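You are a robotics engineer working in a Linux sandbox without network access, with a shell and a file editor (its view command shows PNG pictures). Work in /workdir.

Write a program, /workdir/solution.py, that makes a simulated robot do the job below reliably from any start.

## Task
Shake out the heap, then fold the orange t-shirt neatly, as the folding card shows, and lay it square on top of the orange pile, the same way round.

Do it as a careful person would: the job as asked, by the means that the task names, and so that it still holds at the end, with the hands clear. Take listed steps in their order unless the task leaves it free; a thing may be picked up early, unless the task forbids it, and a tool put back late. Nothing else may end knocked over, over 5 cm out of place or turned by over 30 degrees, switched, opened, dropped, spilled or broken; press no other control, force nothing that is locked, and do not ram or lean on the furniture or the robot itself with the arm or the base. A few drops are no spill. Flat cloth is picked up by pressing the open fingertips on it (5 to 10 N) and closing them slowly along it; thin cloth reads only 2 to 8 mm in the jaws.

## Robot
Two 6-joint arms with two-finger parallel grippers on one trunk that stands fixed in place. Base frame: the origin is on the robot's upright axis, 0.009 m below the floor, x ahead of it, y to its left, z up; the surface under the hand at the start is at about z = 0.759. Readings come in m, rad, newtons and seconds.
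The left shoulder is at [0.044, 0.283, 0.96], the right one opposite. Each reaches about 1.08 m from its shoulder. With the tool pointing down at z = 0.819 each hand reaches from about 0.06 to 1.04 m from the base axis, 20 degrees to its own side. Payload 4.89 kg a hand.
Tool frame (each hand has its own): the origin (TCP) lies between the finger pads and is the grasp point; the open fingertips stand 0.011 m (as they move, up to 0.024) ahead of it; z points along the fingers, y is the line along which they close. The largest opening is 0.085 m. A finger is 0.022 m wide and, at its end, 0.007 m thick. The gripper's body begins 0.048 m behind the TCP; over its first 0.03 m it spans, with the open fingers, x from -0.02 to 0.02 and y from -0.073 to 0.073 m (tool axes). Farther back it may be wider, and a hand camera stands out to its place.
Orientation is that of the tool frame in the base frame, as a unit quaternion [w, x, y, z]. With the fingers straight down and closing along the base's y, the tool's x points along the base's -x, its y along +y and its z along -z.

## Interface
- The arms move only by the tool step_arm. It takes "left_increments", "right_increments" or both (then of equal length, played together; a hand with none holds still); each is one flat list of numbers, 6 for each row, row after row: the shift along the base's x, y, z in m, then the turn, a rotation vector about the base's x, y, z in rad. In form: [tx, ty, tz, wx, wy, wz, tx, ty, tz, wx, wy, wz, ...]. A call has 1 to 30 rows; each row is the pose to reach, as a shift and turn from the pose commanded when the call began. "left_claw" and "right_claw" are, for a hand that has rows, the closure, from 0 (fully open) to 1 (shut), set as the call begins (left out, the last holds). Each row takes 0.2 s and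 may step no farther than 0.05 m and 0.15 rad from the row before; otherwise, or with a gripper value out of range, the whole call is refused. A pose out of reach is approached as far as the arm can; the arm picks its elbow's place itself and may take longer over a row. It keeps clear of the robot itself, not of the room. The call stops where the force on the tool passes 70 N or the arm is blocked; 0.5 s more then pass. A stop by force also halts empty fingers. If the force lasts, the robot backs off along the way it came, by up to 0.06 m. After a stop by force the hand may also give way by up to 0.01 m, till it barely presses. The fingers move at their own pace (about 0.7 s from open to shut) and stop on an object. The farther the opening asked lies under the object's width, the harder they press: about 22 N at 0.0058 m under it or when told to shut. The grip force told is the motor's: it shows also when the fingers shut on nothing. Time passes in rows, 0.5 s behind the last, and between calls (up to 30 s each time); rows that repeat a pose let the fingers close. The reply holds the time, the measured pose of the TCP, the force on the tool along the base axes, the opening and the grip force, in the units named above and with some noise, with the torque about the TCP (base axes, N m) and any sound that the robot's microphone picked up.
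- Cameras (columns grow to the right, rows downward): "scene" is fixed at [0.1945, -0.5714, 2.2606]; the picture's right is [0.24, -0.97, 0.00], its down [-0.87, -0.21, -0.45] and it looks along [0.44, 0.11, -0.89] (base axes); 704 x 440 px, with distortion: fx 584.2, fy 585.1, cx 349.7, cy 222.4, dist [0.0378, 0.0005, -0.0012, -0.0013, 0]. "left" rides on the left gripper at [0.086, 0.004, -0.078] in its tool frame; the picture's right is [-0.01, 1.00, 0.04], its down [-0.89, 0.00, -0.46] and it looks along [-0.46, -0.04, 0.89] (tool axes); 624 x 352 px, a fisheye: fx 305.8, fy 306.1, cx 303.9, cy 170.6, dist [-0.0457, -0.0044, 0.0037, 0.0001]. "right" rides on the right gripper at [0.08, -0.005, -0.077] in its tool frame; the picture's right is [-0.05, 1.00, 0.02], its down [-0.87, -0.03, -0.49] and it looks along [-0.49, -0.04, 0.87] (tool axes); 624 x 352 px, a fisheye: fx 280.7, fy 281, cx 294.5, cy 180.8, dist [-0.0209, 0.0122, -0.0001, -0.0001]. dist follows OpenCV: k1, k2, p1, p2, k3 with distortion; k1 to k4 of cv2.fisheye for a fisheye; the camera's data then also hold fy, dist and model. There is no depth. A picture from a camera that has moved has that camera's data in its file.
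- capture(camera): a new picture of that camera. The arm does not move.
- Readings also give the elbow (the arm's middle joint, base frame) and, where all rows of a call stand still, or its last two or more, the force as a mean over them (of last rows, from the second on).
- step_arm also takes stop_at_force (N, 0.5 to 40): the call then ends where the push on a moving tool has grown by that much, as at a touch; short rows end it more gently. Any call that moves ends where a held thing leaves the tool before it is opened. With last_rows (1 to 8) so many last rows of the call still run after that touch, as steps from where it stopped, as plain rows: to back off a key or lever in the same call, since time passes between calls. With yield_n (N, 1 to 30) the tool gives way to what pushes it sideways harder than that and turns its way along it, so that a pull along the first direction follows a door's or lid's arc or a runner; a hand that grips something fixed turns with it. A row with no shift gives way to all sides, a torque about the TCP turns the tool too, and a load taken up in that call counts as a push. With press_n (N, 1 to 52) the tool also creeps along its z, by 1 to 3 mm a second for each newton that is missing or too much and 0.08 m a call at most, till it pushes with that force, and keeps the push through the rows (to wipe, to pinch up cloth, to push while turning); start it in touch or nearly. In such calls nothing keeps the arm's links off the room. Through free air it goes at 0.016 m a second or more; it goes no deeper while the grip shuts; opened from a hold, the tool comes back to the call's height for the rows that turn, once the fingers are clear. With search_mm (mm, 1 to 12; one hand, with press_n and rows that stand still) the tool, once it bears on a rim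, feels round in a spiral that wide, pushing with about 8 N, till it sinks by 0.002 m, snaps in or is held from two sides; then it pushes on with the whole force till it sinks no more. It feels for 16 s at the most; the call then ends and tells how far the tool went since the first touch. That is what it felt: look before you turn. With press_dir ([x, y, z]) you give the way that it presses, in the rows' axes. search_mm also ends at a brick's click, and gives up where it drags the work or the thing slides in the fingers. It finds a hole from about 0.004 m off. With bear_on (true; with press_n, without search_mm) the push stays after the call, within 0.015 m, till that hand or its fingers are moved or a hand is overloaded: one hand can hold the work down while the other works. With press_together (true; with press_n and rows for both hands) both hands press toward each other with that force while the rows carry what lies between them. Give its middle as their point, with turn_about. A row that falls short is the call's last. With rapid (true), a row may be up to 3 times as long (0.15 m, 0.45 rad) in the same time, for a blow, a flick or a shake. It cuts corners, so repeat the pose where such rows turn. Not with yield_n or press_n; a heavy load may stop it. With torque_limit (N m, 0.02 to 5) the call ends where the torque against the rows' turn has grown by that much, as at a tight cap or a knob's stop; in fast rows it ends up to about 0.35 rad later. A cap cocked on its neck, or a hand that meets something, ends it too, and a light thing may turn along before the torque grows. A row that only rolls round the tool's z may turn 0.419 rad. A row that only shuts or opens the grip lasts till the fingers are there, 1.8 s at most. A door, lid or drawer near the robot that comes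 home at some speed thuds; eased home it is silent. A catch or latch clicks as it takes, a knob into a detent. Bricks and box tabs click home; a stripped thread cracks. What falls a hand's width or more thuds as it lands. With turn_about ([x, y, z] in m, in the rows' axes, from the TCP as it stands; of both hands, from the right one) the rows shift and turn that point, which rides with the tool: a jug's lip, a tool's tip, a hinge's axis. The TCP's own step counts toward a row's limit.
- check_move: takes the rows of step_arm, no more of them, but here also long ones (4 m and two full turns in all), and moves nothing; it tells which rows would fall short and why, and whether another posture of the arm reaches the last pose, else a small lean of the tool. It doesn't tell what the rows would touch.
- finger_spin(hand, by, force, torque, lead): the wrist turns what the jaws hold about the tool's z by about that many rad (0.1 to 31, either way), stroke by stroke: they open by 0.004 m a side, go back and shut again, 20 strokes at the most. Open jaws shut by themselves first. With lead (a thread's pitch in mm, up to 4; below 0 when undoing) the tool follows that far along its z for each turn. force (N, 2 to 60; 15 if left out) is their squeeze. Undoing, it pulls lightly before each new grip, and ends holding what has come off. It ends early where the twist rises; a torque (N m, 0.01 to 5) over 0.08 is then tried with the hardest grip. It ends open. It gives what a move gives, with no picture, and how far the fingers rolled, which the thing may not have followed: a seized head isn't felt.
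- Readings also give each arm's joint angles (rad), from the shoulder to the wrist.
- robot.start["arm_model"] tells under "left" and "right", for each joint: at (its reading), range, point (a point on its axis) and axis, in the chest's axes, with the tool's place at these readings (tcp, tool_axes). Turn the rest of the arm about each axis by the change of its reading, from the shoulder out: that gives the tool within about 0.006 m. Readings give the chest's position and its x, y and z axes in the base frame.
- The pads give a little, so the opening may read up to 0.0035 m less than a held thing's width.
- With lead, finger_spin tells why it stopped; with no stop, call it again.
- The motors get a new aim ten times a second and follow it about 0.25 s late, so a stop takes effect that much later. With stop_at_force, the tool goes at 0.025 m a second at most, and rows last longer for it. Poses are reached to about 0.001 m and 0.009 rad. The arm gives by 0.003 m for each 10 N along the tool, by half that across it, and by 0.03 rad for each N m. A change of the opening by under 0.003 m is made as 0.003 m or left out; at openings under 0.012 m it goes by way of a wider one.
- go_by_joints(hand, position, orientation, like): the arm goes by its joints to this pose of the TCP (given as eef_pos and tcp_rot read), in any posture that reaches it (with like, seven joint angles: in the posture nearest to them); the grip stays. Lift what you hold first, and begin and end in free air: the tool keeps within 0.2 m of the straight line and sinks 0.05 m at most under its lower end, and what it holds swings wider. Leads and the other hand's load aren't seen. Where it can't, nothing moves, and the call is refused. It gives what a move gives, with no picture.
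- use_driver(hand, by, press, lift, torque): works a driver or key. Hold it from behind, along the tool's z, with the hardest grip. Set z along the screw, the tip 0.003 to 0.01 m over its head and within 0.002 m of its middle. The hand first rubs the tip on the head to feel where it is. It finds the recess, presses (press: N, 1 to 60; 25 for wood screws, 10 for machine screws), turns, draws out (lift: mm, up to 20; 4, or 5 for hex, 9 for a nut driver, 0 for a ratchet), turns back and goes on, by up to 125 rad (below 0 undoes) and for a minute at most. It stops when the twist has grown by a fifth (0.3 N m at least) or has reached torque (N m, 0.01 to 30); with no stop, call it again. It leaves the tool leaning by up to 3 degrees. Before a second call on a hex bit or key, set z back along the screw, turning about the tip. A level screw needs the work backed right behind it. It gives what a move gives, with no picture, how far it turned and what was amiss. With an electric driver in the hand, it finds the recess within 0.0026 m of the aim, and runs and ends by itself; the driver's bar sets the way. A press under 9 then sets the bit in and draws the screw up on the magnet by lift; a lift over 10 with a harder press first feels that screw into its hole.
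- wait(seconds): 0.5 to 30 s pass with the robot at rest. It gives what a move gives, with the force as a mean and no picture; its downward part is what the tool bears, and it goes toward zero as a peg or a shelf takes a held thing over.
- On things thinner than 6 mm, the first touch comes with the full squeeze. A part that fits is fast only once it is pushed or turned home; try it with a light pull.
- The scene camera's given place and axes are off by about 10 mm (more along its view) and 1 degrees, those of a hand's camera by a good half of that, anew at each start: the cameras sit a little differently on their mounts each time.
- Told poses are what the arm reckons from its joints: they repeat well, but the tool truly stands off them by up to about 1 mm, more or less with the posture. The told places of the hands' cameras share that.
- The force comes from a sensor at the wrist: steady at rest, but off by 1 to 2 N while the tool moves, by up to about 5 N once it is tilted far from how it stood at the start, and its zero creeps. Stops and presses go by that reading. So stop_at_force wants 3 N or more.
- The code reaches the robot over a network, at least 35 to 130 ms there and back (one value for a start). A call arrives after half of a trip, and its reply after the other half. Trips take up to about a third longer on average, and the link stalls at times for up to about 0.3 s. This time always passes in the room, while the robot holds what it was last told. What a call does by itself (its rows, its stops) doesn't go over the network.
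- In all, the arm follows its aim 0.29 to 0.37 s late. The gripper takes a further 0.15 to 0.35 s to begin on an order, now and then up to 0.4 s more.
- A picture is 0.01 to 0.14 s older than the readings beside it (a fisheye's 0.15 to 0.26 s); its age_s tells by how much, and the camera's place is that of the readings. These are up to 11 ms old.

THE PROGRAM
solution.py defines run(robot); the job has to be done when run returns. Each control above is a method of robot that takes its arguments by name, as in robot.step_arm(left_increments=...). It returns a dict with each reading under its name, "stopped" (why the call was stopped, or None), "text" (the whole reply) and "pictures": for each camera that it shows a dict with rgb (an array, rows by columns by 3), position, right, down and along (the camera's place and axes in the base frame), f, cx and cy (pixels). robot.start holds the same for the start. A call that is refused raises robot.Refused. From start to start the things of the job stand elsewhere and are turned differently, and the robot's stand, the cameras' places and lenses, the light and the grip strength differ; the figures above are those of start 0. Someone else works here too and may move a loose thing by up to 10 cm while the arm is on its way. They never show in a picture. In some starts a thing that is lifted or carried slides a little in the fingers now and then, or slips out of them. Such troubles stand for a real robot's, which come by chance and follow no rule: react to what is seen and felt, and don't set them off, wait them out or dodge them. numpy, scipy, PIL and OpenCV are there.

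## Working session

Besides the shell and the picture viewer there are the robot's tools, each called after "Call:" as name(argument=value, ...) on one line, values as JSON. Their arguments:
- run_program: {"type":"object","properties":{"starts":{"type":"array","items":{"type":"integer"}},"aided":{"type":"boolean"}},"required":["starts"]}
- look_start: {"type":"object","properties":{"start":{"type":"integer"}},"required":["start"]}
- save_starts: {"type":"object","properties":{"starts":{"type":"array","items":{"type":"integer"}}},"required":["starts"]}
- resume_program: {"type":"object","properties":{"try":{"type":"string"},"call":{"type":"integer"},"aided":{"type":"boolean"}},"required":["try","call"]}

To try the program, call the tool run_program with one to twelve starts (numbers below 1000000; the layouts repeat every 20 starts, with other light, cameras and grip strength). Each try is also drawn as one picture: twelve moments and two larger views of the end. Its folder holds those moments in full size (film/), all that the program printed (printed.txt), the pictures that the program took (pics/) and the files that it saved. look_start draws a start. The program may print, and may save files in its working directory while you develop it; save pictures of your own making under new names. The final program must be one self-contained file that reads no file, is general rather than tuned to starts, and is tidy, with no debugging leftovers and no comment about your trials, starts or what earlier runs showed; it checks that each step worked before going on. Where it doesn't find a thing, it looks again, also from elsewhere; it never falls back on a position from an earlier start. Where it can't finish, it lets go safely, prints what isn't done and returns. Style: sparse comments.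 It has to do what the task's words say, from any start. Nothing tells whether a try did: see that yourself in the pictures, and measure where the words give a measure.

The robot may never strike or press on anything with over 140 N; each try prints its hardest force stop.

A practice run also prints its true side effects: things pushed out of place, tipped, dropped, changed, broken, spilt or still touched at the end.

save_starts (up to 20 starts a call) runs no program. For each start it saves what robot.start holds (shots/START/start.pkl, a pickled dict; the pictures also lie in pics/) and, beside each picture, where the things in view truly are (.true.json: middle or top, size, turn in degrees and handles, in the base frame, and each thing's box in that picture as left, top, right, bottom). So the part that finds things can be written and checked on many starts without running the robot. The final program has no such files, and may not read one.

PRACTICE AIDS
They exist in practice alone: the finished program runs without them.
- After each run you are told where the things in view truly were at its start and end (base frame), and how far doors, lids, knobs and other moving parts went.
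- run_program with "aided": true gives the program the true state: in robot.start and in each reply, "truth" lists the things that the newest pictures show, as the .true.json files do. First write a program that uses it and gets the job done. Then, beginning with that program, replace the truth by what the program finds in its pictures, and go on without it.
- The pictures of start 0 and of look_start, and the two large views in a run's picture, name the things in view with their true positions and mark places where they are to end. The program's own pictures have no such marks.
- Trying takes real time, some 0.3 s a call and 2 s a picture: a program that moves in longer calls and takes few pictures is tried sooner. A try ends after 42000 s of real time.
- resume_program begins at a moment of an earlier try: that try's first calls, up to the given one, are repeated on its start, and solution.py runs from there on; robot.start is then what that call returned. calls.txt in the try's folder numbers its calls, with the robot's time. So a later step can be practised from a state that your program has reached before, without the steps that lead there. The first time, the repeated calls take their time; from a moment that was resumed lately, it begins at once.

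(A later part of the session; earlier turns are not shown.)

View /workdir/pics/a.png

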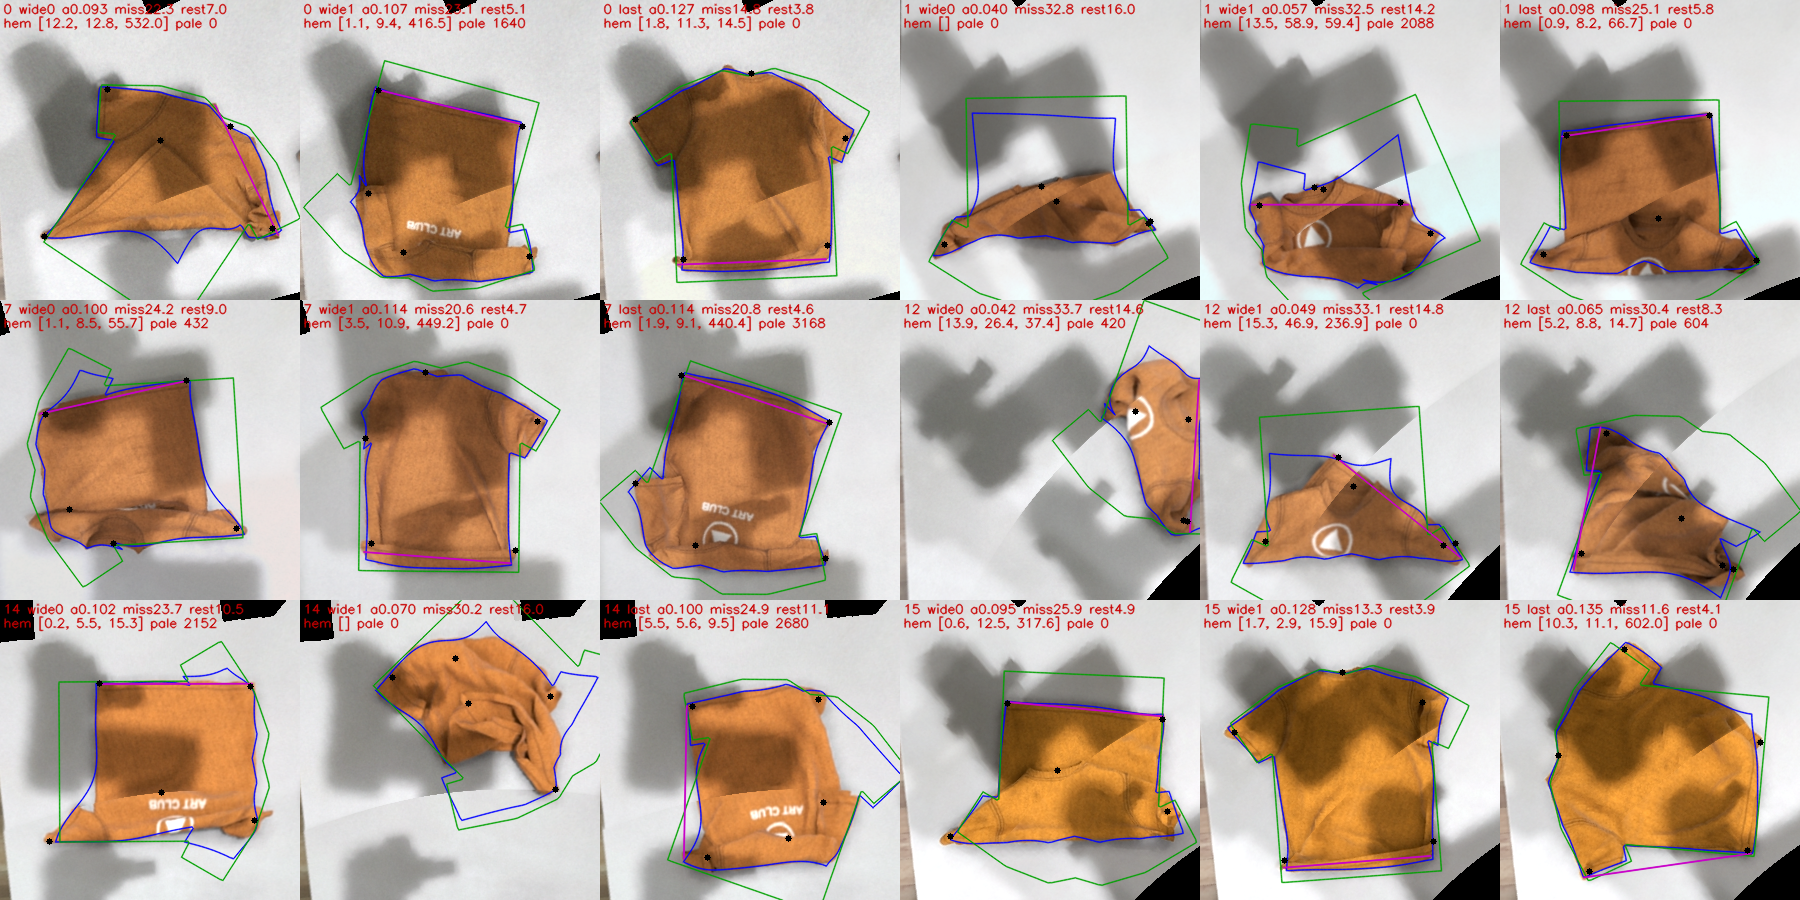

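```bash
cd /workdir/dev && ls -la && cat cam.py mot.py
```

```text
total 136
drwxr-xr-x 2 agent agent  4096 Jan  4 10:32 .
drwxr-xr-x 8 agent agent  4096 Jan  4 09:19 ..
-rw-r--r-- 1 agent agent  2031 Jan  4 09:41 cam.py
-rw-r--r-- 1 agent agent  1334 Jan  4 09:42 dbg.py
-rw-r--r-- 1 agent agent   949 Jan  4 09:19 e1.py
-rw-r--r-- 1 agent agent  2698 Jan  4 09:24 e2.py
-rw-r--r-- 1 agent agent  2797 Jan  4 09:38 e3.py
-rw-r--r-- 1 agent agent 10294 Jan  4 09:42 e4.py
-rw-r--r-- 1 agent agent  2834 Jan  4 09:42 fake.py
-rw-r--r-- 1 agent agent  1998 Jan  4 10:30 feas.py
-rw-r--r-- 1 agent agent  1802 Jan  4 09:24 kin.py
-rw-r--r-- 1 agent agent 27764 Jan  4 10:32 lib.py
-rwxr-xr-x 1 agent agent    99 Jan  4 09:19 mk.sh
-rw-r--r-- 1 agent agent   626 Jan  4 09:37 mont.py
-rw-r--r-- 1 agent agent  9169 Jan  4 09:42 mot.py
-rw-r--r-- 1 agent agent   680 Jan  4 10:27 notes.py
-rw-r--r-- 1 agent agent  2111 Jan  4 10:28 pile.py
-rw-r--r-- 1 agent agent  7634 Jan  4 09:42 see.py
-rw-r--r-- 1 agent agent  6819 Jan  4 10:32 shape.py
-rw-r--r-- 1 agent agent   882 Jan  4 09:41 t1.py
-rw-r--r-- 1 agent agent   869 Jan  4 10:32 t2.py
-rw-r--r-- 1 agent agent  1990 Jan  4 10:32 util.py
import numpy as np
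import cv2
from scipy import ndimage, optimize
from scipy.spatial import cKDTree
from scipy.spatial.transform import Rotation as Rot


def cam_axes(pic):
    return np.array([pic["right"], pic["down"], pic["along"]], float)


def project(pic, pts):
    q = (np.asarray(pts, float) - np.asarray(pic["position"], float)) @ cam_axes(pic).T
    d = np.asarray(pic.get("dist", np.zeros(5)), float)
    if pic.get("model") == "fisheye":
        r = np.hypot(q[..., 0], q[..., 1]) + 1e-12
        t = np.arctan2(r, q[..., 2])
        s = t * (1 + d[0] * t**2 + d[1] * t**4 + d[2] * t**6 + d[3] * t**8) / r
        x, y, ok = q[..., 0] * s, q[..., 1] * s, t < 1.3
    else:
        z = np.maximum(q[..., 2], 1e-6)
        a, b = q[..., 0] / z, q[..., 1] / z
        r2 = np.minimum(a * a + b * b, 9.0)
        k = 1 + d[0] * r2 + d[1] * r2**2 + d[4] * r2**3
        x = a * k + 2 * d[2] * a * b + d[3] * (r2 + 2 * a * a)
        y = b * k + d[2] * (r2 + 2 * b * b) + 2 * d[3] * a * b
        ok = (q[..., 2] > 0.02) & (r2 < 3.0)
    uv = np.stack([pic["f"] * x + pic["cx"], pic.get("fy", pic["f"]) * y + pic["cy"]], -1)
    return np.where(ok[..., None], uv, -1e4)


def rays(pic, uv):
    uv = np.asarray(uv, float).reshape(-1, 1, 2)
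    K = np.array([[pic["f"], 0, pic["cx"]], [0, pic.get("fy", pic["f"]), pic["cy"]], [0, 0, 1]], float)
    d = np.asarray(pic.get("dist", np.zeros(5)), float)
    if pic.get("model") == "fisheye":
        n = cv2.fisheye.undistortPoints(uv, K, d[:4])
    else:
        n = cv2.undistortPoints(uv, K, d)
    v = np.c_[n.reshape(-1, 2), np.ones(len(uv))] @ cam_axes(pic)
    return v / np.linalg.norm(v, axis=1, keepdims=True)


def ortho(pic, z, x0=0.15, x1=1.15, y0=-1.0, y1=0.6, res=0.002):
    xs = np.arange(x1, x0, -res)
    ys = np.arange(y1, y0, -res)
    X, Y = np.meshgrid(xs, ys, indexing="ij")
    uv = project(pic, np.stack([X, Y, np.full_like(X, z)], -1)).astype(np.float32)
    return cv2.remap(np.asarray(pic["rgb"], np.uint8), uv[..., 0], uv[..., 1], cv2.INTER_LINEAR)


HANDS = ("left", "right")
SIDE = {"left": 1, "right": -1}
TIP = 0.024
OPENING = 0.085


class Trouble(Exception):
    pass


def rotv(v):
    return Rot.from_rotvec(np.asarray(v, float)).as_matrix()


def unit(v):
    return np.asarray(v, float) / (np.linalg.norm(v) + 1e-12)


def heading(v):
    return np.arctan2(v[1], v[0])


def wrap(a):
    return (a + np.pi) % (2 * np.pi) - np.pi


def down(yaw=0.0, lean=(0.0, 0.0)):
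    """Fingers down, turned by yaw; the tips lean toward the level vector lean by its length."""
    return rotv([lean[1], -lean[0], 0]) @ rotv([0, 0, yaw]) @ np.diag([-1.0, 1.0, -1.0])


def state(xy, z, yaw=0.0, lean=(0.0, 0.0)):
    """A hand's state: the place of its shut fingertips, its yaw and its lean."""
    return np.array([xy[0], xy[1], z, yaw, lean[0], lean[1]], float)


def tool_pose(s):
    R = down(s[3], s[4:])
    return s[:3] - TIP * R[:, 2], R


class Arm:
    """Closed-form posture of one arm, in the elbow-up branch that it starts in."""

    def __init__(self, model, chest):
        pt = np.array(model["point"]) + chest
        across = np.array(model["axis"][1])
        flat = lambda v: np.linalg.norm(v - across * (v @ across))
        self.base = pt[0]
        self.upper, self.fore = flat(pt[3] - pt[1]), flat(pt[4] - pt[3])
        self.side = (pt[5] - pt[0]) @ across
        self.link = np.linalg.norm(np.cross(pt[6] - pt[5], model["axis"][6]))
        self.tool = abs((np.array(model["tcp"]) + chest - pt[5]) @ np.array(model["axis"][6]))

    def posture(self, s):
        p, R = tool_pose(s)
        z = R[:, 2]
        wrist = p - self.tool * z
        d = wrist - self.base
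        pan = heading(d) - np.arcsin(np.clip(self.side / np.hypot(d[0], d[1]), -1, 1))
        out, across = np.array([np.cos(pan), np.sin(pan), 0]), np.array([-np.sin(pan), np.cos(pan), 0])
        link = unit(np.cross(z, across))
        knuckle = wrist - self.link * link
        end = knuckle - self.side * across
        a, b = (end - self.base) @ out, (end - self.base)[2]
        span = np.hypot(a, b)
        up = np.arctan2(b, a) + np.arccos(np.clip((self.upper**2 + span**2 - self.fore**2) / (2 * self.upper * span), -1, 1))
        elbow = self.base + self.upper * (np.cos(up) * out + [0, 0, np.sin(up)])
        shift = self.side * across
        links = [(self.base + shift, elbow + shift, 0.062), (elbow + shift, elbow, 0.062), (elbow, end, 0.048),
                 (end - 0.1 * shift, knuckle, 0.05), (knuckle, wrist, 0.05), (wrist, p - 0.09 * z, 0.046),
                 (p + R @ [0.04, 0, -0.1], p + R @ [0.085, 0, -0.088], 0.03),
                 (p + R @ [0, -0.04, -0.06], p + R @ [0, 0.04, -0.06], 0.022), (p - 0.05 * z, p + 0.01 * z, 0.02)]
        return dict(spare=self.upper + self.fore - span, span=span, links=links,
                    roll=np.arctan2(np.cross(link, R[:, 0]) @ z, -link @ R[:, 0]))

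    def within_reach(self, s):
        """The state with as much lean added, outward or inward, as the arm needs to get there."""
        fits = lambda q: q["spare"] >= 0.015 and q["span"] >= 0.18
        q = self.posture(s)
        if fits(q):
            return s
        out = np.r_[0, 0, 0, 0, unit(s[:2] - self.base[:2])] * (1 if q["span"] > 0.4 else -1)
        lo, hi = 0.0, 1.15
        for _ in range(9):
            mid = (lo + hi) / 2
            lo, hi = (lo, mid) if fits(self.posture(s + mid * out)) else (mid, hi)
        return s + hi * out

    def spheres(self, s):
        links = self.posture(s)["links"]
        t = np.linspace(0, 1, 9)[:, None]
        return np.vstack([a + t * (b - a) for a, b, _ in links]), np.repeat([r for _, _, r in links], len(t))


class Hands:
    def __init__(self, robot, first=None):
        self.robot, self.now = robot, robot.start
        first = first or robot.start
        self.arm = {h: Arm(first["arm_model"][h], np.array(first["chest position"])) for h in HANDS}
        self.at, self.aim, self.mount, self.fix = {}, {}, {}, {}
        for h in HANDS:
            self.now = first
            p, R = self.pose(h)
            pic = first["pictures"][h]
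            self.mount[h] = R.T @ (pic["position"] - p), R.T @ cam_axes(pic).T
            self.now = robot.start
            self.at[h], self.fix[h] = np.zeros(6), np.zeros(6)
            self.resync(h)

    def pose(self, h):
        w, x, y, z = self.now[h + "_tcp_rot"]
        return np.array(self.now[h + "_eef_pos"], float), Rot.from_quat([x, y, z, w]).as_matrix()

    def width(self, h):
        return self.now[h + "_grip_width"]

    def force(self, h):
        return np.array(self.now[h + "_contact_force"], float)

    def resync(self, h, sink=0.0):
        p, R = self.pose(h)
        p = p + sink * R[:, 2]
        lean = unit(R[:2, 2]) * np.arccos(np.clip(-R[2, 2], -1, 1))
        yaw = heading(-(rotv([lean[1], -lean[0], 0]).T @ R)[:, 0])
        self.aim[h] = p, R
        self.at[h] = np.r_[p + TIP * R[:, 2], self.at[h][3] + wrap(yaw - self.at[h][3]), lean]

    def gap(self, states):
        (a, ra), (b, rb) = (self.arm[h].spheres(states[h]) for h in HANDS)
        return (np.linalg.norm(a[:, None] - b, axis=-1) - ra[:, None] - rb).min()

    def rows(self, legs, step, turn):
        """Tool poses for each row along straight legs; a leg may give its own step length."""
        at = {h: self.at[h] for h in HANDS if any(h in leg for leg in legs)}
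        last = {h: self.aim[h] for h in at}
        rows = []
        for leg in legs:
            to = {h: np.asarray(leg.get(h, at[h]), float) for h in at}
            poses = lambda t: {h: tool_pose(self.arm[h].within_reach(at[h] + t * (to[h] - at[h]))) for h in at}
            size = lambda a, b, d: max(max(np.linalg.norm(a[h][0] - b[h][0]) / d, Rot.from_matrix(a[h][1] @ b[h][1].T).magnitude() / turn) for h in at)
            ts = np.linspace(0, 1, 9)
            way = [poses(t) for t in ts]
            cost = np.r_[0, np.cumsum([size(a, b, leg.get("step", step)) + 1e-6 for a, b in zip(way, way[1:])])]
            n = int(np.ceil(cost[-1]))
            for t in np.interp(np.arange(1, n + 1) * cost[-1] / n, cost, ts):
                row = poses(t)
                parts = int(np.ceil(size(last, row, step) / 1.04 + 1e-9))
                for f in np.arange(1, parts + 1) / parts:
                    rows.append({h: (last[h][0] + f * (row[h][0] - last[h][0]),
                                     rotv(f * Rot.from_matrix(row[h][1] @ last[h][1].T).as_rotvec()) @ last[h][1]) for h in at})
                last = row
            at = to
        return rows, at

    def move(self, *legs, opening=None, **opts):
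        """Go through the legs; tells whether the hands got to the end of them."""
        gain = 3 if opts.get("rapid") else 1
        rows, end = self.rows(legs, 0.047 * gain, 0.14 * gain)
        while rows:
            turns = [max(Rot.from_matrix(row[h][1] @ self.aim[h][1].T).magnitude() for h in row) for row in rows[:30]]
            n = next((i for i, a in enumerate(turns) if a > 2.9), len(turns))
            part, rows = rows[:n], rows[n:]
            args = {h + "_increments": [float(v) for row in part for v in
                                        (*(row[h][0] - self.aim[h][0]), *Rot.from_matrix(row[h][1] @ self.aim[h][1].T).as_rotvec())]
                    for h in end}
            if opening is not None:
                widths = opening if isinstance(opening, dict) else dict.fromkeys(end, opening)
                args.update({h + "_claw": float(np.clip(1 - w / OPENING, 0, 1)) for h, w in widths.items()})
            self.now = self.robot.step_arm(**args, **opts)
            self.aim.update(part[-1])
            short = "out of reach" in self.now["text"] and any(np.linalg.norm(self.pose(h)[0] - self.aim[h][0]) > 0.006 for h in end)
            if self.now["stopped"] or short or "press_n" in opts:
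                for h in end:
                    self.resync(h, 0.0003 * opts.get("press_n", 0))
                return not (self.now["stopped"] or short)
        self.at.update(end)
        return True

    def shifted(self, hands, by):
        return {h: self.at[h] + np.r_[by, 0, 0, 0] for h in hands}

    def stay(self, hands, n=1):
        return [{h: self.at[h] for h in hands}] * n

    def look(self, h):
        pic = dict(self.robot.capture(camera=h)["pictures"][h], camera=h)
        pic["tool"] = (*self.pose(h), self.width(h))
        pic["told"] = np.array(pic["position"], float), cam_axes(pic)
        return corrected(pic, self.fix[h])

    def facing(self, h, target, distance, yaw=0.0, lean=(0.0, 0.0)):
        """The state in which the clear part of the hand's picture is centred on the target."""
        R = down(yaw, lean)
        place, axes = self.mount[h]
        tip = np.asarray(target) - R @ (place + distance * unit(axes @ [0, -0.22, 1]) - [0, 0, TIP])
        return state(tip, tip[2], yaw, lean)


def corrected(pic, fix):
    """The picture's camera data with a correction of the mount (shift and turn in tool axes)."""
    R = pic["tool"][1]
    position, axes = pic["told"]
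    right, below, along = axes @ rotv(R @ fix[3:]).T
    return dict(pic, position=position + R @ fix[:3], right=right, down=below, along=along)
```

```bash
cd /workdir/dev && cat see.py pile.py shape.py
```

```text
class Plan:
    """A level grid on which pictures are drawn from above: +x is up, +y is to the left."""

    def __init__(self, lo, hi, res):
        self.hi, self.res = np.asarray(hi, float), res
        n = np.round((self.hi - lo) / res).astype(int)
        self.shape = tuple(n)
        self.xy = self.hi - res * np.stack(np.meshgrid(np.arange(n[0]), np.arange(n[1]), indexing="ij"), -1)

    def pixel(self, xy):
        return ((self.hi - np.asarray(xy)) / self.res)[..., ::-1]

    def place(self, uv):
        return self.hi - self.res * np.asarray(uv, float)[..., ::-1]

    def sample(self, img, xy):
        uv = self.pixel(xy)
        return ndimage.map_coordinates(np.asarray(img, np.float32), [uv[..., 1], uv[..., 0]], order=1, mode="nearest")

    def fill(self, polygon):
        m = np.zeros(self.shape, np.uint8)
        cv2.fillPoly(m, [np.round(self.pixel(polygon) * 16).astype(np.int32)], 1, shift=4)
        return m > 0

    def draw(self, pic, z):
        """The picture as it falls on height z, and how far each cell lies inside its usable part."""
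        uv = project(pic, np.dstack([self.xy, np.broadcast_to(z, self.shape)])).astype(np.float32)
        rgb = cv2.remap(np.asarray(pic["rgb"], np.float32), uv[..., 0], uv[..., 1], cv2.INTER_LINEAR)
        return rgb, cv2.remap(usable(pic), uv[..., 0], uv[..., 1], cv2.INTER_LINEAR)

    def outline(self, mask):
        found = cv2.findContours(mask.astype(np.uint8), cv2.RETR_EXTERNAL, cv2.CHAIN_APPROX_NONE)[0]
        return self.place(max(found, key=cv2.contourArea)[:, 0])


def disc(r):
    r = max(1, int(round(r)))
    return cv2.getStructuringElement(cv2.MORPH_ELLIPSE, (2 * r + 1, 2 * r + 1))


def morph(mask, op, r):
    return cv2.morphologyEx(mask.astype(np.uint8), op, disc(r)) > 0


def usable(pic):
    """Pixel distance from the picture's rim and from the hand's own fingers."""
    if "usable" not in pic:
        h, w = pic["rgb"].shape[:2]
        ok = np.zeros((h, w), np.uint8)
        ok[2:-2, 2:-2] = 1
        if pic.get("model") == "fisheye":
            v, u = np.mgrid[:h, :w]
            ok[np.hypot(u - pic["cx"], v - pic["cy"]) > 1.03 * pic["f"]] = 0
        if "tool" in pic:
            p, R, width = pic["tool"]
            for s in (-1, 1):
                for a, b, x, near, far in ((width / 2 - 0.006, width / 2 + 0.018, 0.017, -0.03, tip_ahead(width) + 0.006),
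                                           (min(width / 2, 0.02), 0.075, 0.025, -0.06, tip_ahead(width) - 0.04)):
                    box = np.array([[i, s * j, k] for i in (-x, x) for j in (a, b) for k in (near, far)])
                    uv = project(pic, p + box @ R.T)
                    uv = uv[uv[:, 0] > -1e3]
                    if len(uv) > 2:
                        cv2.fillConvexPoly(ok, cv2.convexHull(uv.astype(np.int32)), 0)
        pic["usable"] = cv2.distanceTransform(ok, cv2.DIST_L2, 3)
    return pic["usable"]


def tip_ahead(width):
    return np.sqrt(0.057**2 - max(width / 2 - 0.006, 0) ** 2) - 0.033


def balanced(rgb, where):
    """Colours relative to the bare table top."""
    px = rgb[where]
    px = px[px.min(1) >= np.percentile(px.min(1), 55)]
    return rgb / np.maximum(np.median(px, 0), 1)


def warmth(c):
    return (c[..., 0] - c[..., 2]) / (c[..., 0] + c[..., 2] + 0.04)


def redness(c):
    return (c[..., 0] - c[..., 1]) / (c[..., 0] + c[..., 1] + 0.04)


def turn2(a):
    return np.array([[np.cos(a), -np.sin(a)], [np.sin(a), np.cos(a)]])


class Table:
    """The top's own frame: depth from its front edge, and y from its left edge (negative on the top)."""

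    def __init__(self, pics, z):
        plan = Plan((0.1, -0.9), (1.25, 0.8), 0.004)
        views = {}
        for pic in pics:
            rgb, w = plan.draw(pic, z)
            ahead = (w > 3) & (np.linalg.norm(plan.xy - (0.6, -0.25), axis=-1) < 0.25)
            c = cv2.GaussianBlur(balanced(rgb, ahead), (0, 0), 0.8)
            light = np.clip(np.log(c[..., 2] + 0.02) - 2 * np.abs(warmth(c)), -0.6, 0.1)
            views.setdefault(pic["camera"], []).append(np.where(w > 3, light, np.nan))

        def profile(pts, score):
            per_camera = []
            for lights in views.values():
                s = np.concatenate([score(plan.sample(light, pts)) for light in lights], 1)
                seen = np.isfinite(s)
                per_camera.append(np.where(seen, s, 0).sum(1) / (seen.sum(1) + 20))
            return np.min([ndimage.maximum_filter1d(s, 5) for s in per_camera], 0) + 0.3 * np.mean(per_camera, 0)

        step = lambda v: np.clip(np.roll(v, -2, 0) - np.roll(v, 2, 0), -0.4, 0.4)
        groove = lambda v: np.clip(np.roll(v, -7, 0) + np.roll(v, 7, 0) - 2 * v, -0.1, 0.1)
        mesh = lambda a, b: np.stack(np.meshgrid(a, b, indexing="ij"), -1)
        xs, ys = np.arange(0.14, 0.48, 0.004), np.arange(0.7, -0.3, -0.004)
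        best = None
        for a in np.radians(np.arange(-16, 16.1, 1.0)):
            side = profile(mesh(ys, np.arange(0.4, 0.85, 0.008))[..., ::-1] @ turn2(a).T, step)[3:-3]
            left = ys[3 + side.argmax()]
            front = profile(mesh(xs, left - np.arange(0.03, 0.7, 0.008)) @ turn2(a).T, step)[3:-3]
            if best is None or side.max() + front.max() > best[0]:
                best = side.max() + front.max(), min(side.max(), front.max()), a, xs[3 + front.argmax()], left
        _, self.contrast, self.angle, front, left = best
        self.axes, self.z = turn2(self.angle), z
        self.corner = self.axes @ [front, left]
        ds = np.arange(0.62, 0.92, 0.004)
        back = profile(self.base(mesh(ds, -np.arange(0.03, 0.6, 0.008))), groove)[8:-8]
        self.depth = ds[8 + back.argmax()]

    def base(self, q):
        return self.corner + np.asarray(q, float) @ self.axes.T

    def own(self, xy):
        return (np.asarray(xy, float)[..., :2] - self.corner) @ self.axes

    def inside(self, xy):
        q = self.own(xy)
        return np.minimum(np.minimum(q[..., 0], self.depth - q[..., 0]), -q[..., 1])


def mosaic(plan, pics, z, table):
    total, weight = np.zeros((*plan.shape, 3), np.float32), np.zeros(plan.shape, np.float32)
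    top = table.inside(plan.xy) > 0.01
    for pic in pics:
        rgb, w = plan.draw(pic, z)
        if (top & (w > 2)).sum() < 200:
            continue
        slant = np.linalg.norm(plan.xy - pic["position"][:2], axis=-1) / (pic["position"][2] - z)
        w = np.clip((w - 1.5) / 12, 0, 1) * (np.exp(-14 * slant) + 1e-12)
        total += (balanced(rgb, top & (w > 0)) * w[..., None]).astype(np.float32)
        weight += w
    return total / np.maximum(weight, 1e-30)[..., None], weight > 0


def orange_blobs(plan, colour, where):
    """Patches of orange cloth, largest first, each with its print (the pale marks within it)."""
    c = cv2.GaussianBlur(colour, (0, 0), 0.8)
    w, r = warmth(c), redness(c)
    hue = where & (w > 0.15) & (r < 0.8 * w) & (r > 0.1 * w)
    if hue.sum() < 50:
        return []
    strong = hue & (w + r > 0.72 * np.percentile((w + r)[hue], 70))
    strong = morph(ndimage.binary_fill_holes(morph(strong, cv2.MORPH_OPEN, 0.005 / plan.res)), cv2.MORPH_OPEN, 0.02 / plan.res)
    labels, n = ndimage.label(strong)
    blobs = []
    for k in range(1, n + 1):
        m = labels == k
        if m.sum() * plan.res**2 > 0.008:
            core = morph(m, cv2.MORPH_ERODE, 0.02 / plan.res)
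            pale = core & (w < 0.6 * np.median(w[m]))
            blobs.append(dict(mask=m, area=m.sum() * plan.res**2, middle=plan.xy[m].mean(0), tone=np.median((w + r)[m]),
                              print=pale.sum() * plan.res**2))
    return sorted(blobs, key=lambda b: -b["area"])


def print_image(plan, pic, z):
    """How pale each cell is next to the orange cloth round it: 0 on cloth, about 1 on the print."""
    rgb, w = plan.draw(pic, z)
    pale = rgb[..., 2] / (rgb[..., 0] + 5)
    low, high = np.percentile(pale, (35, 97))
    return np.clip((pale - low) / (high - low + 1e-6), 0, 1.2).astype(np.float32), w.min() > 1


def on_level(pic, uv, z):
    d = rays(pic, uv)
    return pic["position"] + d * ((z - pic["position"][2]) / d[:, 2:])


def calibrate(pics, middle):
    """Mount correction that makes all views agree on the pile's print, and the print's place."""
    plan = Plan(middle[:2] - 0.062, middle[:2] + 0.062, 0.001)
    window = np.clip((0.062 - np.linalg.norm(plan.xy - middle[:2], axis=-1)) / 0.01, 0, 1).astype(np.float32)
    views = [(pic, img) for pic in pics for img, whole in [print_image(plan, pic, middle[2])] if whole]
    if len(views) < 4:
        return None
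    views.sort(key=lambda v: v[0]["position"][2])
    marks = plan.pixel(middle[:2] + 0.025 * np.array([[1, 0], [0, 1], [-1, 0], [0, -1]]))
    seen = []
    for pic, img in views:
        match = cv2.matchTemplate(np.pad(img * window, 25), views[0][1] * window, cv2.TM_CCOEFF)
        warp = np.c_[np.eye(2), np.array(cv2.minMaxLoc(match)[3]) - 25].astype(np.float32)
        try:
            score, warp = cv2.findTransformECC(views[0][1], img, warp, cv2.MOTION_EUCLIDEAN, (3, 60, 1e-5), (window > 0.5).astype(np.uint8), 5)
        except cv2.error:
            continue
        if score > 0.7:
            xy = plan.place(marks @ warp[:, :2].T + warp[:, 2])
            seen.append((pic, project(pic, np.c_[xy, np.full(4, middle[2])])))
    if len(seen) < 4:
        return None

    def misfit(v):
        xy = np.array([on_level(corrected(pic, v[:6]), uv, v[6])[:, :2] for pic, uv in seen])
        return np.r_[(xy - xy.mean(0)).ravel() / 0.0006, v[:3] / 0.004, v[3:6] / 0.008, (v[6] - middle[2]) / 0.003]

    fit = optimize.least_squares(misfit, np.r_[np.zeros(6), middle[2]], loss="soft_l1", x_scale=0.01)
    return fit.x[:6], fit.x[6], 0.0006 * np.sqrt(np.mean(fit.fun[:-7] ** 2))


# Half the outline of a flat t-shirt: (up from the hem, out from the middle).
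CUT = {"hem": (0, 0.16), "armpit": (0.26, 0.16), "cuff": (0.243, 0.192), "sleeve": (0.325, 0.24),
       "shoulder": (0.39, 0.14), "collar": (0.42, 0.052)}
NAPE = (0.407, 0)


def resample(polygon, step):
    closed = np.vstack([polygon, polygon[:1]])
    if np.sum(closed[:-1, 0] * closed[1:, 1] - closed[:-1, 1] * closed[1:, 0]) < 0:
        closed = closed[::-1]
    s = np.r_[0, np.cumsum(np.linalg.norm(np.diff(closed, axis=0), axis=1))]
    t = np.linspace(0, s[-1], max(8, int(s[-1] / step)), endpoint=False)
    return np.c_[np.interp(t, s, closed[:, 0]), np.interp(t, s, closed[:, 1])]


def normals(points, reach=1):
    d = np.roll(points, -reach, 0) - np.roll(points, reach, 0)
    return np.c_[d[:, 1], -d[:, 0]] / (np.linalg.norm(d, axis=1, keepdims=True) + 1e-12)


def left_of(v):
    return np.array([-v[1], v[0]])


def rigid(a, b, w):
    """The turn and shift that bring the points a nearest to b."""
    ma, mb = w @ a / w.sum(), w @ b / w.sum()
    c = ((a - ma) * w[:, None]).T @ (b - mb)
    R = turn2(np.arctan2(c[0, 1] - c[1, 0], c[0, 0] + c[1, 1]))
    return R, mb - R @ ma


class Cloth:
    """The shirt as it is seen from above."""

    def __init__(self, plan, colour, mask, pale):
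        self.plan, self.colour, self.mask, self.pale = plan, colour, mask, pale
        self.area, self.middle = mask.sum() * plan.res**2, plan.xy[mask].mean(0)
        self.edge = resample(ndimage.gaussian_filter1d(plan.outline(mask), 1.5, axis=0, mode="wrap"), 0.005)
        self.normal = normals(self.edge)
        self.depth = cv2.distanceTransform(mask.astype(np.uint8), cv2.DIST_L2, 5) * plan.res

    def corners(self):
        """Outward corners of the outline as (index, how far the outline turns there), sharpest first."""
        e = self.edge
        a, b = e - np.roll(e, 8, 0), np.roll(e, -8, 0) - e
        turn = np.arctan2(a[:, 0] * b[:, 1] - a[:, 1] * b[:, 0], (a * b).sum(1))
        peaks = np.flatnonzero((turn == ndimage.maximum_filter1d(turn, 13, mode="wrap")) & (turn > 0.5))
        return sorted(((i, turn[i]) for i in peaks), key=lambda c: -c[1])

    def run(self, i, j):
        n = len(self.edge)
        return self.edge[(i + np.arange((j - i) % n + 1)) % n]

    def hems(self, width):
        """Straight edges as long as the hem with square, straight sides: (misfit, corner, corner)."""
        found = []
        corners = [i for i, turn in self.corners() if turn > 0.8]
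        for i in corners:
            for j in corners:
                a, b = self.edge[i], self.edge[j]
                length = np.linalg.norm(b - a)
                if not 0.87 * width < length < 1.08 * width:
                    continue
                along = unit(b - a)
                inward = left_of(along)
                misfit = ((length / width - 0.98) / 0.06) ** 2 + (np.abs((self.run(i, j) - a) @ inward).max() / 0.02) ** 2
                skews = []
                for side in (self.run(i - 30, i - 5)[::-1], self.run(j + 5, j + 30)):
                    d = unit(side[-1] - side[0])
                    skews.append(np.arctan2(d @ along, d @ inward))
                    misfit += 0.5 * (np.abs((side - side[0]) @ left_of(d)).max() / 0.012) ** 2
                misfit += (np.mean(skews) / 0.25) ** 2 + ((skews[0] - skews[1]) / 0.3) ** 2
                found.append((misfit, a, b))
        return sorted(found, key=lambda f: f[0])

    def outward(self, p):
        near = self.mask & (np.linalg.norm(self.plan.xy - p, axis=-1) < 0.05)
        return unit(p - self.plan.xy[near].mean(0))

    def leave(self, p, direction):
        """Where the ray from p, inside the cloth, leaves it."""
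        ray = p + np.arange(0, 0.5, 0.0005)[:, None] * direction
        return ray[np.argmax(self.plan.sample(self.mask, ray) < 0.5)]


class Fit:
    """The t-shirt's outline, laid on the seen one and bent to follow it."""

    def __init__(self, cloth, scale):
        half = np.array(list(CUT.values()))
        self.scale = scale
        self.model = model = resample(scale * np.vstack([half * [1, -1], [NAPE], half[::-1]]), 0.008)
        self.seen = np.c_[cloth.edge, 0.02 * cloth.normal]
        self.tree = cKDTree(self.seen)
        tries = []
        for a in np.arange(0, 2 * np.pi, np.pi / 8):
            R = turn2(a)
            shift = cloth.middle - R @ model.mean(0)
            for reach in (0.05, 0.04, 0.03, 0.03, 0.02, 0.02, 0.015, 0.015, 0.015):
                goal, w, miss = self.match(model @ R.T + shift, reach)
                R, shift = rigid(model, goal, w)
            tries.append((miss, R, shift))
        self.miss, self.axes, self.shift = min(tries, key=lambda t: t[0])
        straight = self.line = model @ self.axes.T + self.shift
        K = self.kernel(model)
        for reach in (0.04, 0.04, 0.03, 0.03, 0.02, 0.02, 0.015, 0.015, 0.01, 0.01, 0.01, 0.01):
            goal, w, self.rest = self.match(self.line, reach)
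            self.pull = np.linalg.solve(K + np.diag((0.5 * reach) ** 2 / (w + 1e-6)), goal - straight)
            self.line = straight + K @ self.pull

    def kernel(self, q):
        d2 = ((q[:, None] - self.model) ** 2).sum(-1)
        return 0.015**2 * np.exp(-d2 / (2 * 0.2**2)) + 0.007**2 * np.exp(-d2 / (2 * 0.07**2))

    def match(self, line, reach):
        own = np.c_[line, 0.02 * normals(line)]
        d, j = self.tree.query(own)
        e, i = cKDTree(own).query(self.seen)
        w, back = 1 / (1 + (d / reach) ** 2) ** 2, 0.6 / (1 + (e / reach) ** 2) ** 2
        total = self.seen[j, :2] * w[:, None]
        np.add.at(total, i, self.seen[:, :2] * back[:, None])
        np.add.at(w, i, back)
        return total / w[:, None], w, (np.minimum(d, 0.04).mean() + np.minimum(e, 0.04).mean()) / 2

    def at(self, u, v):
        q = self.scale * np.array([[u, v]], float)
        return (q @ self.axes.T + self.shift + self.kernel(q) @ self.pull)[0]

    def point(self, name, side):
        return self.at(CUT[name][0], side * CUT[name][1])


def find_cloth(plan, colour, where):
    w = warmth(cv2.GaussianBlur(colour, (0, 0), 0.0013 / plan.res))
    labels, n = ndimage.label(morph(where & (w > 0.15), cv2.MORPH_OPEN, 0.004 / plan.res))
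    if n == 0:
        return None
    rough = labels == 1 + np.argmax(np.bincount(labels.ravel())[1:])
    orange = morph(rough, cv2.MORPH_DILATE, 0.004 / plan.res) & where & (w > 0.45 * np.median(w[rough]))
    closed = ndimage.binary_fill_holes(morph(orange, cv2.MORPH_CLOSE, 0.012 / plan.res))
    mask = ndimage.binary_fill_holes(orange | morph(closed, cv2.MORPH_ERODE, 0.004 / plan.res))
    if mask.sum() * plan.res**2 < 0.008:
        return None
    pale = morph(mask, cv2.MORPH_ERODE, 0.012 / plan.res) & (w < 0.6 * np.median(w[rough]))
    return Cloth(plan, colour, mask, pale)
```

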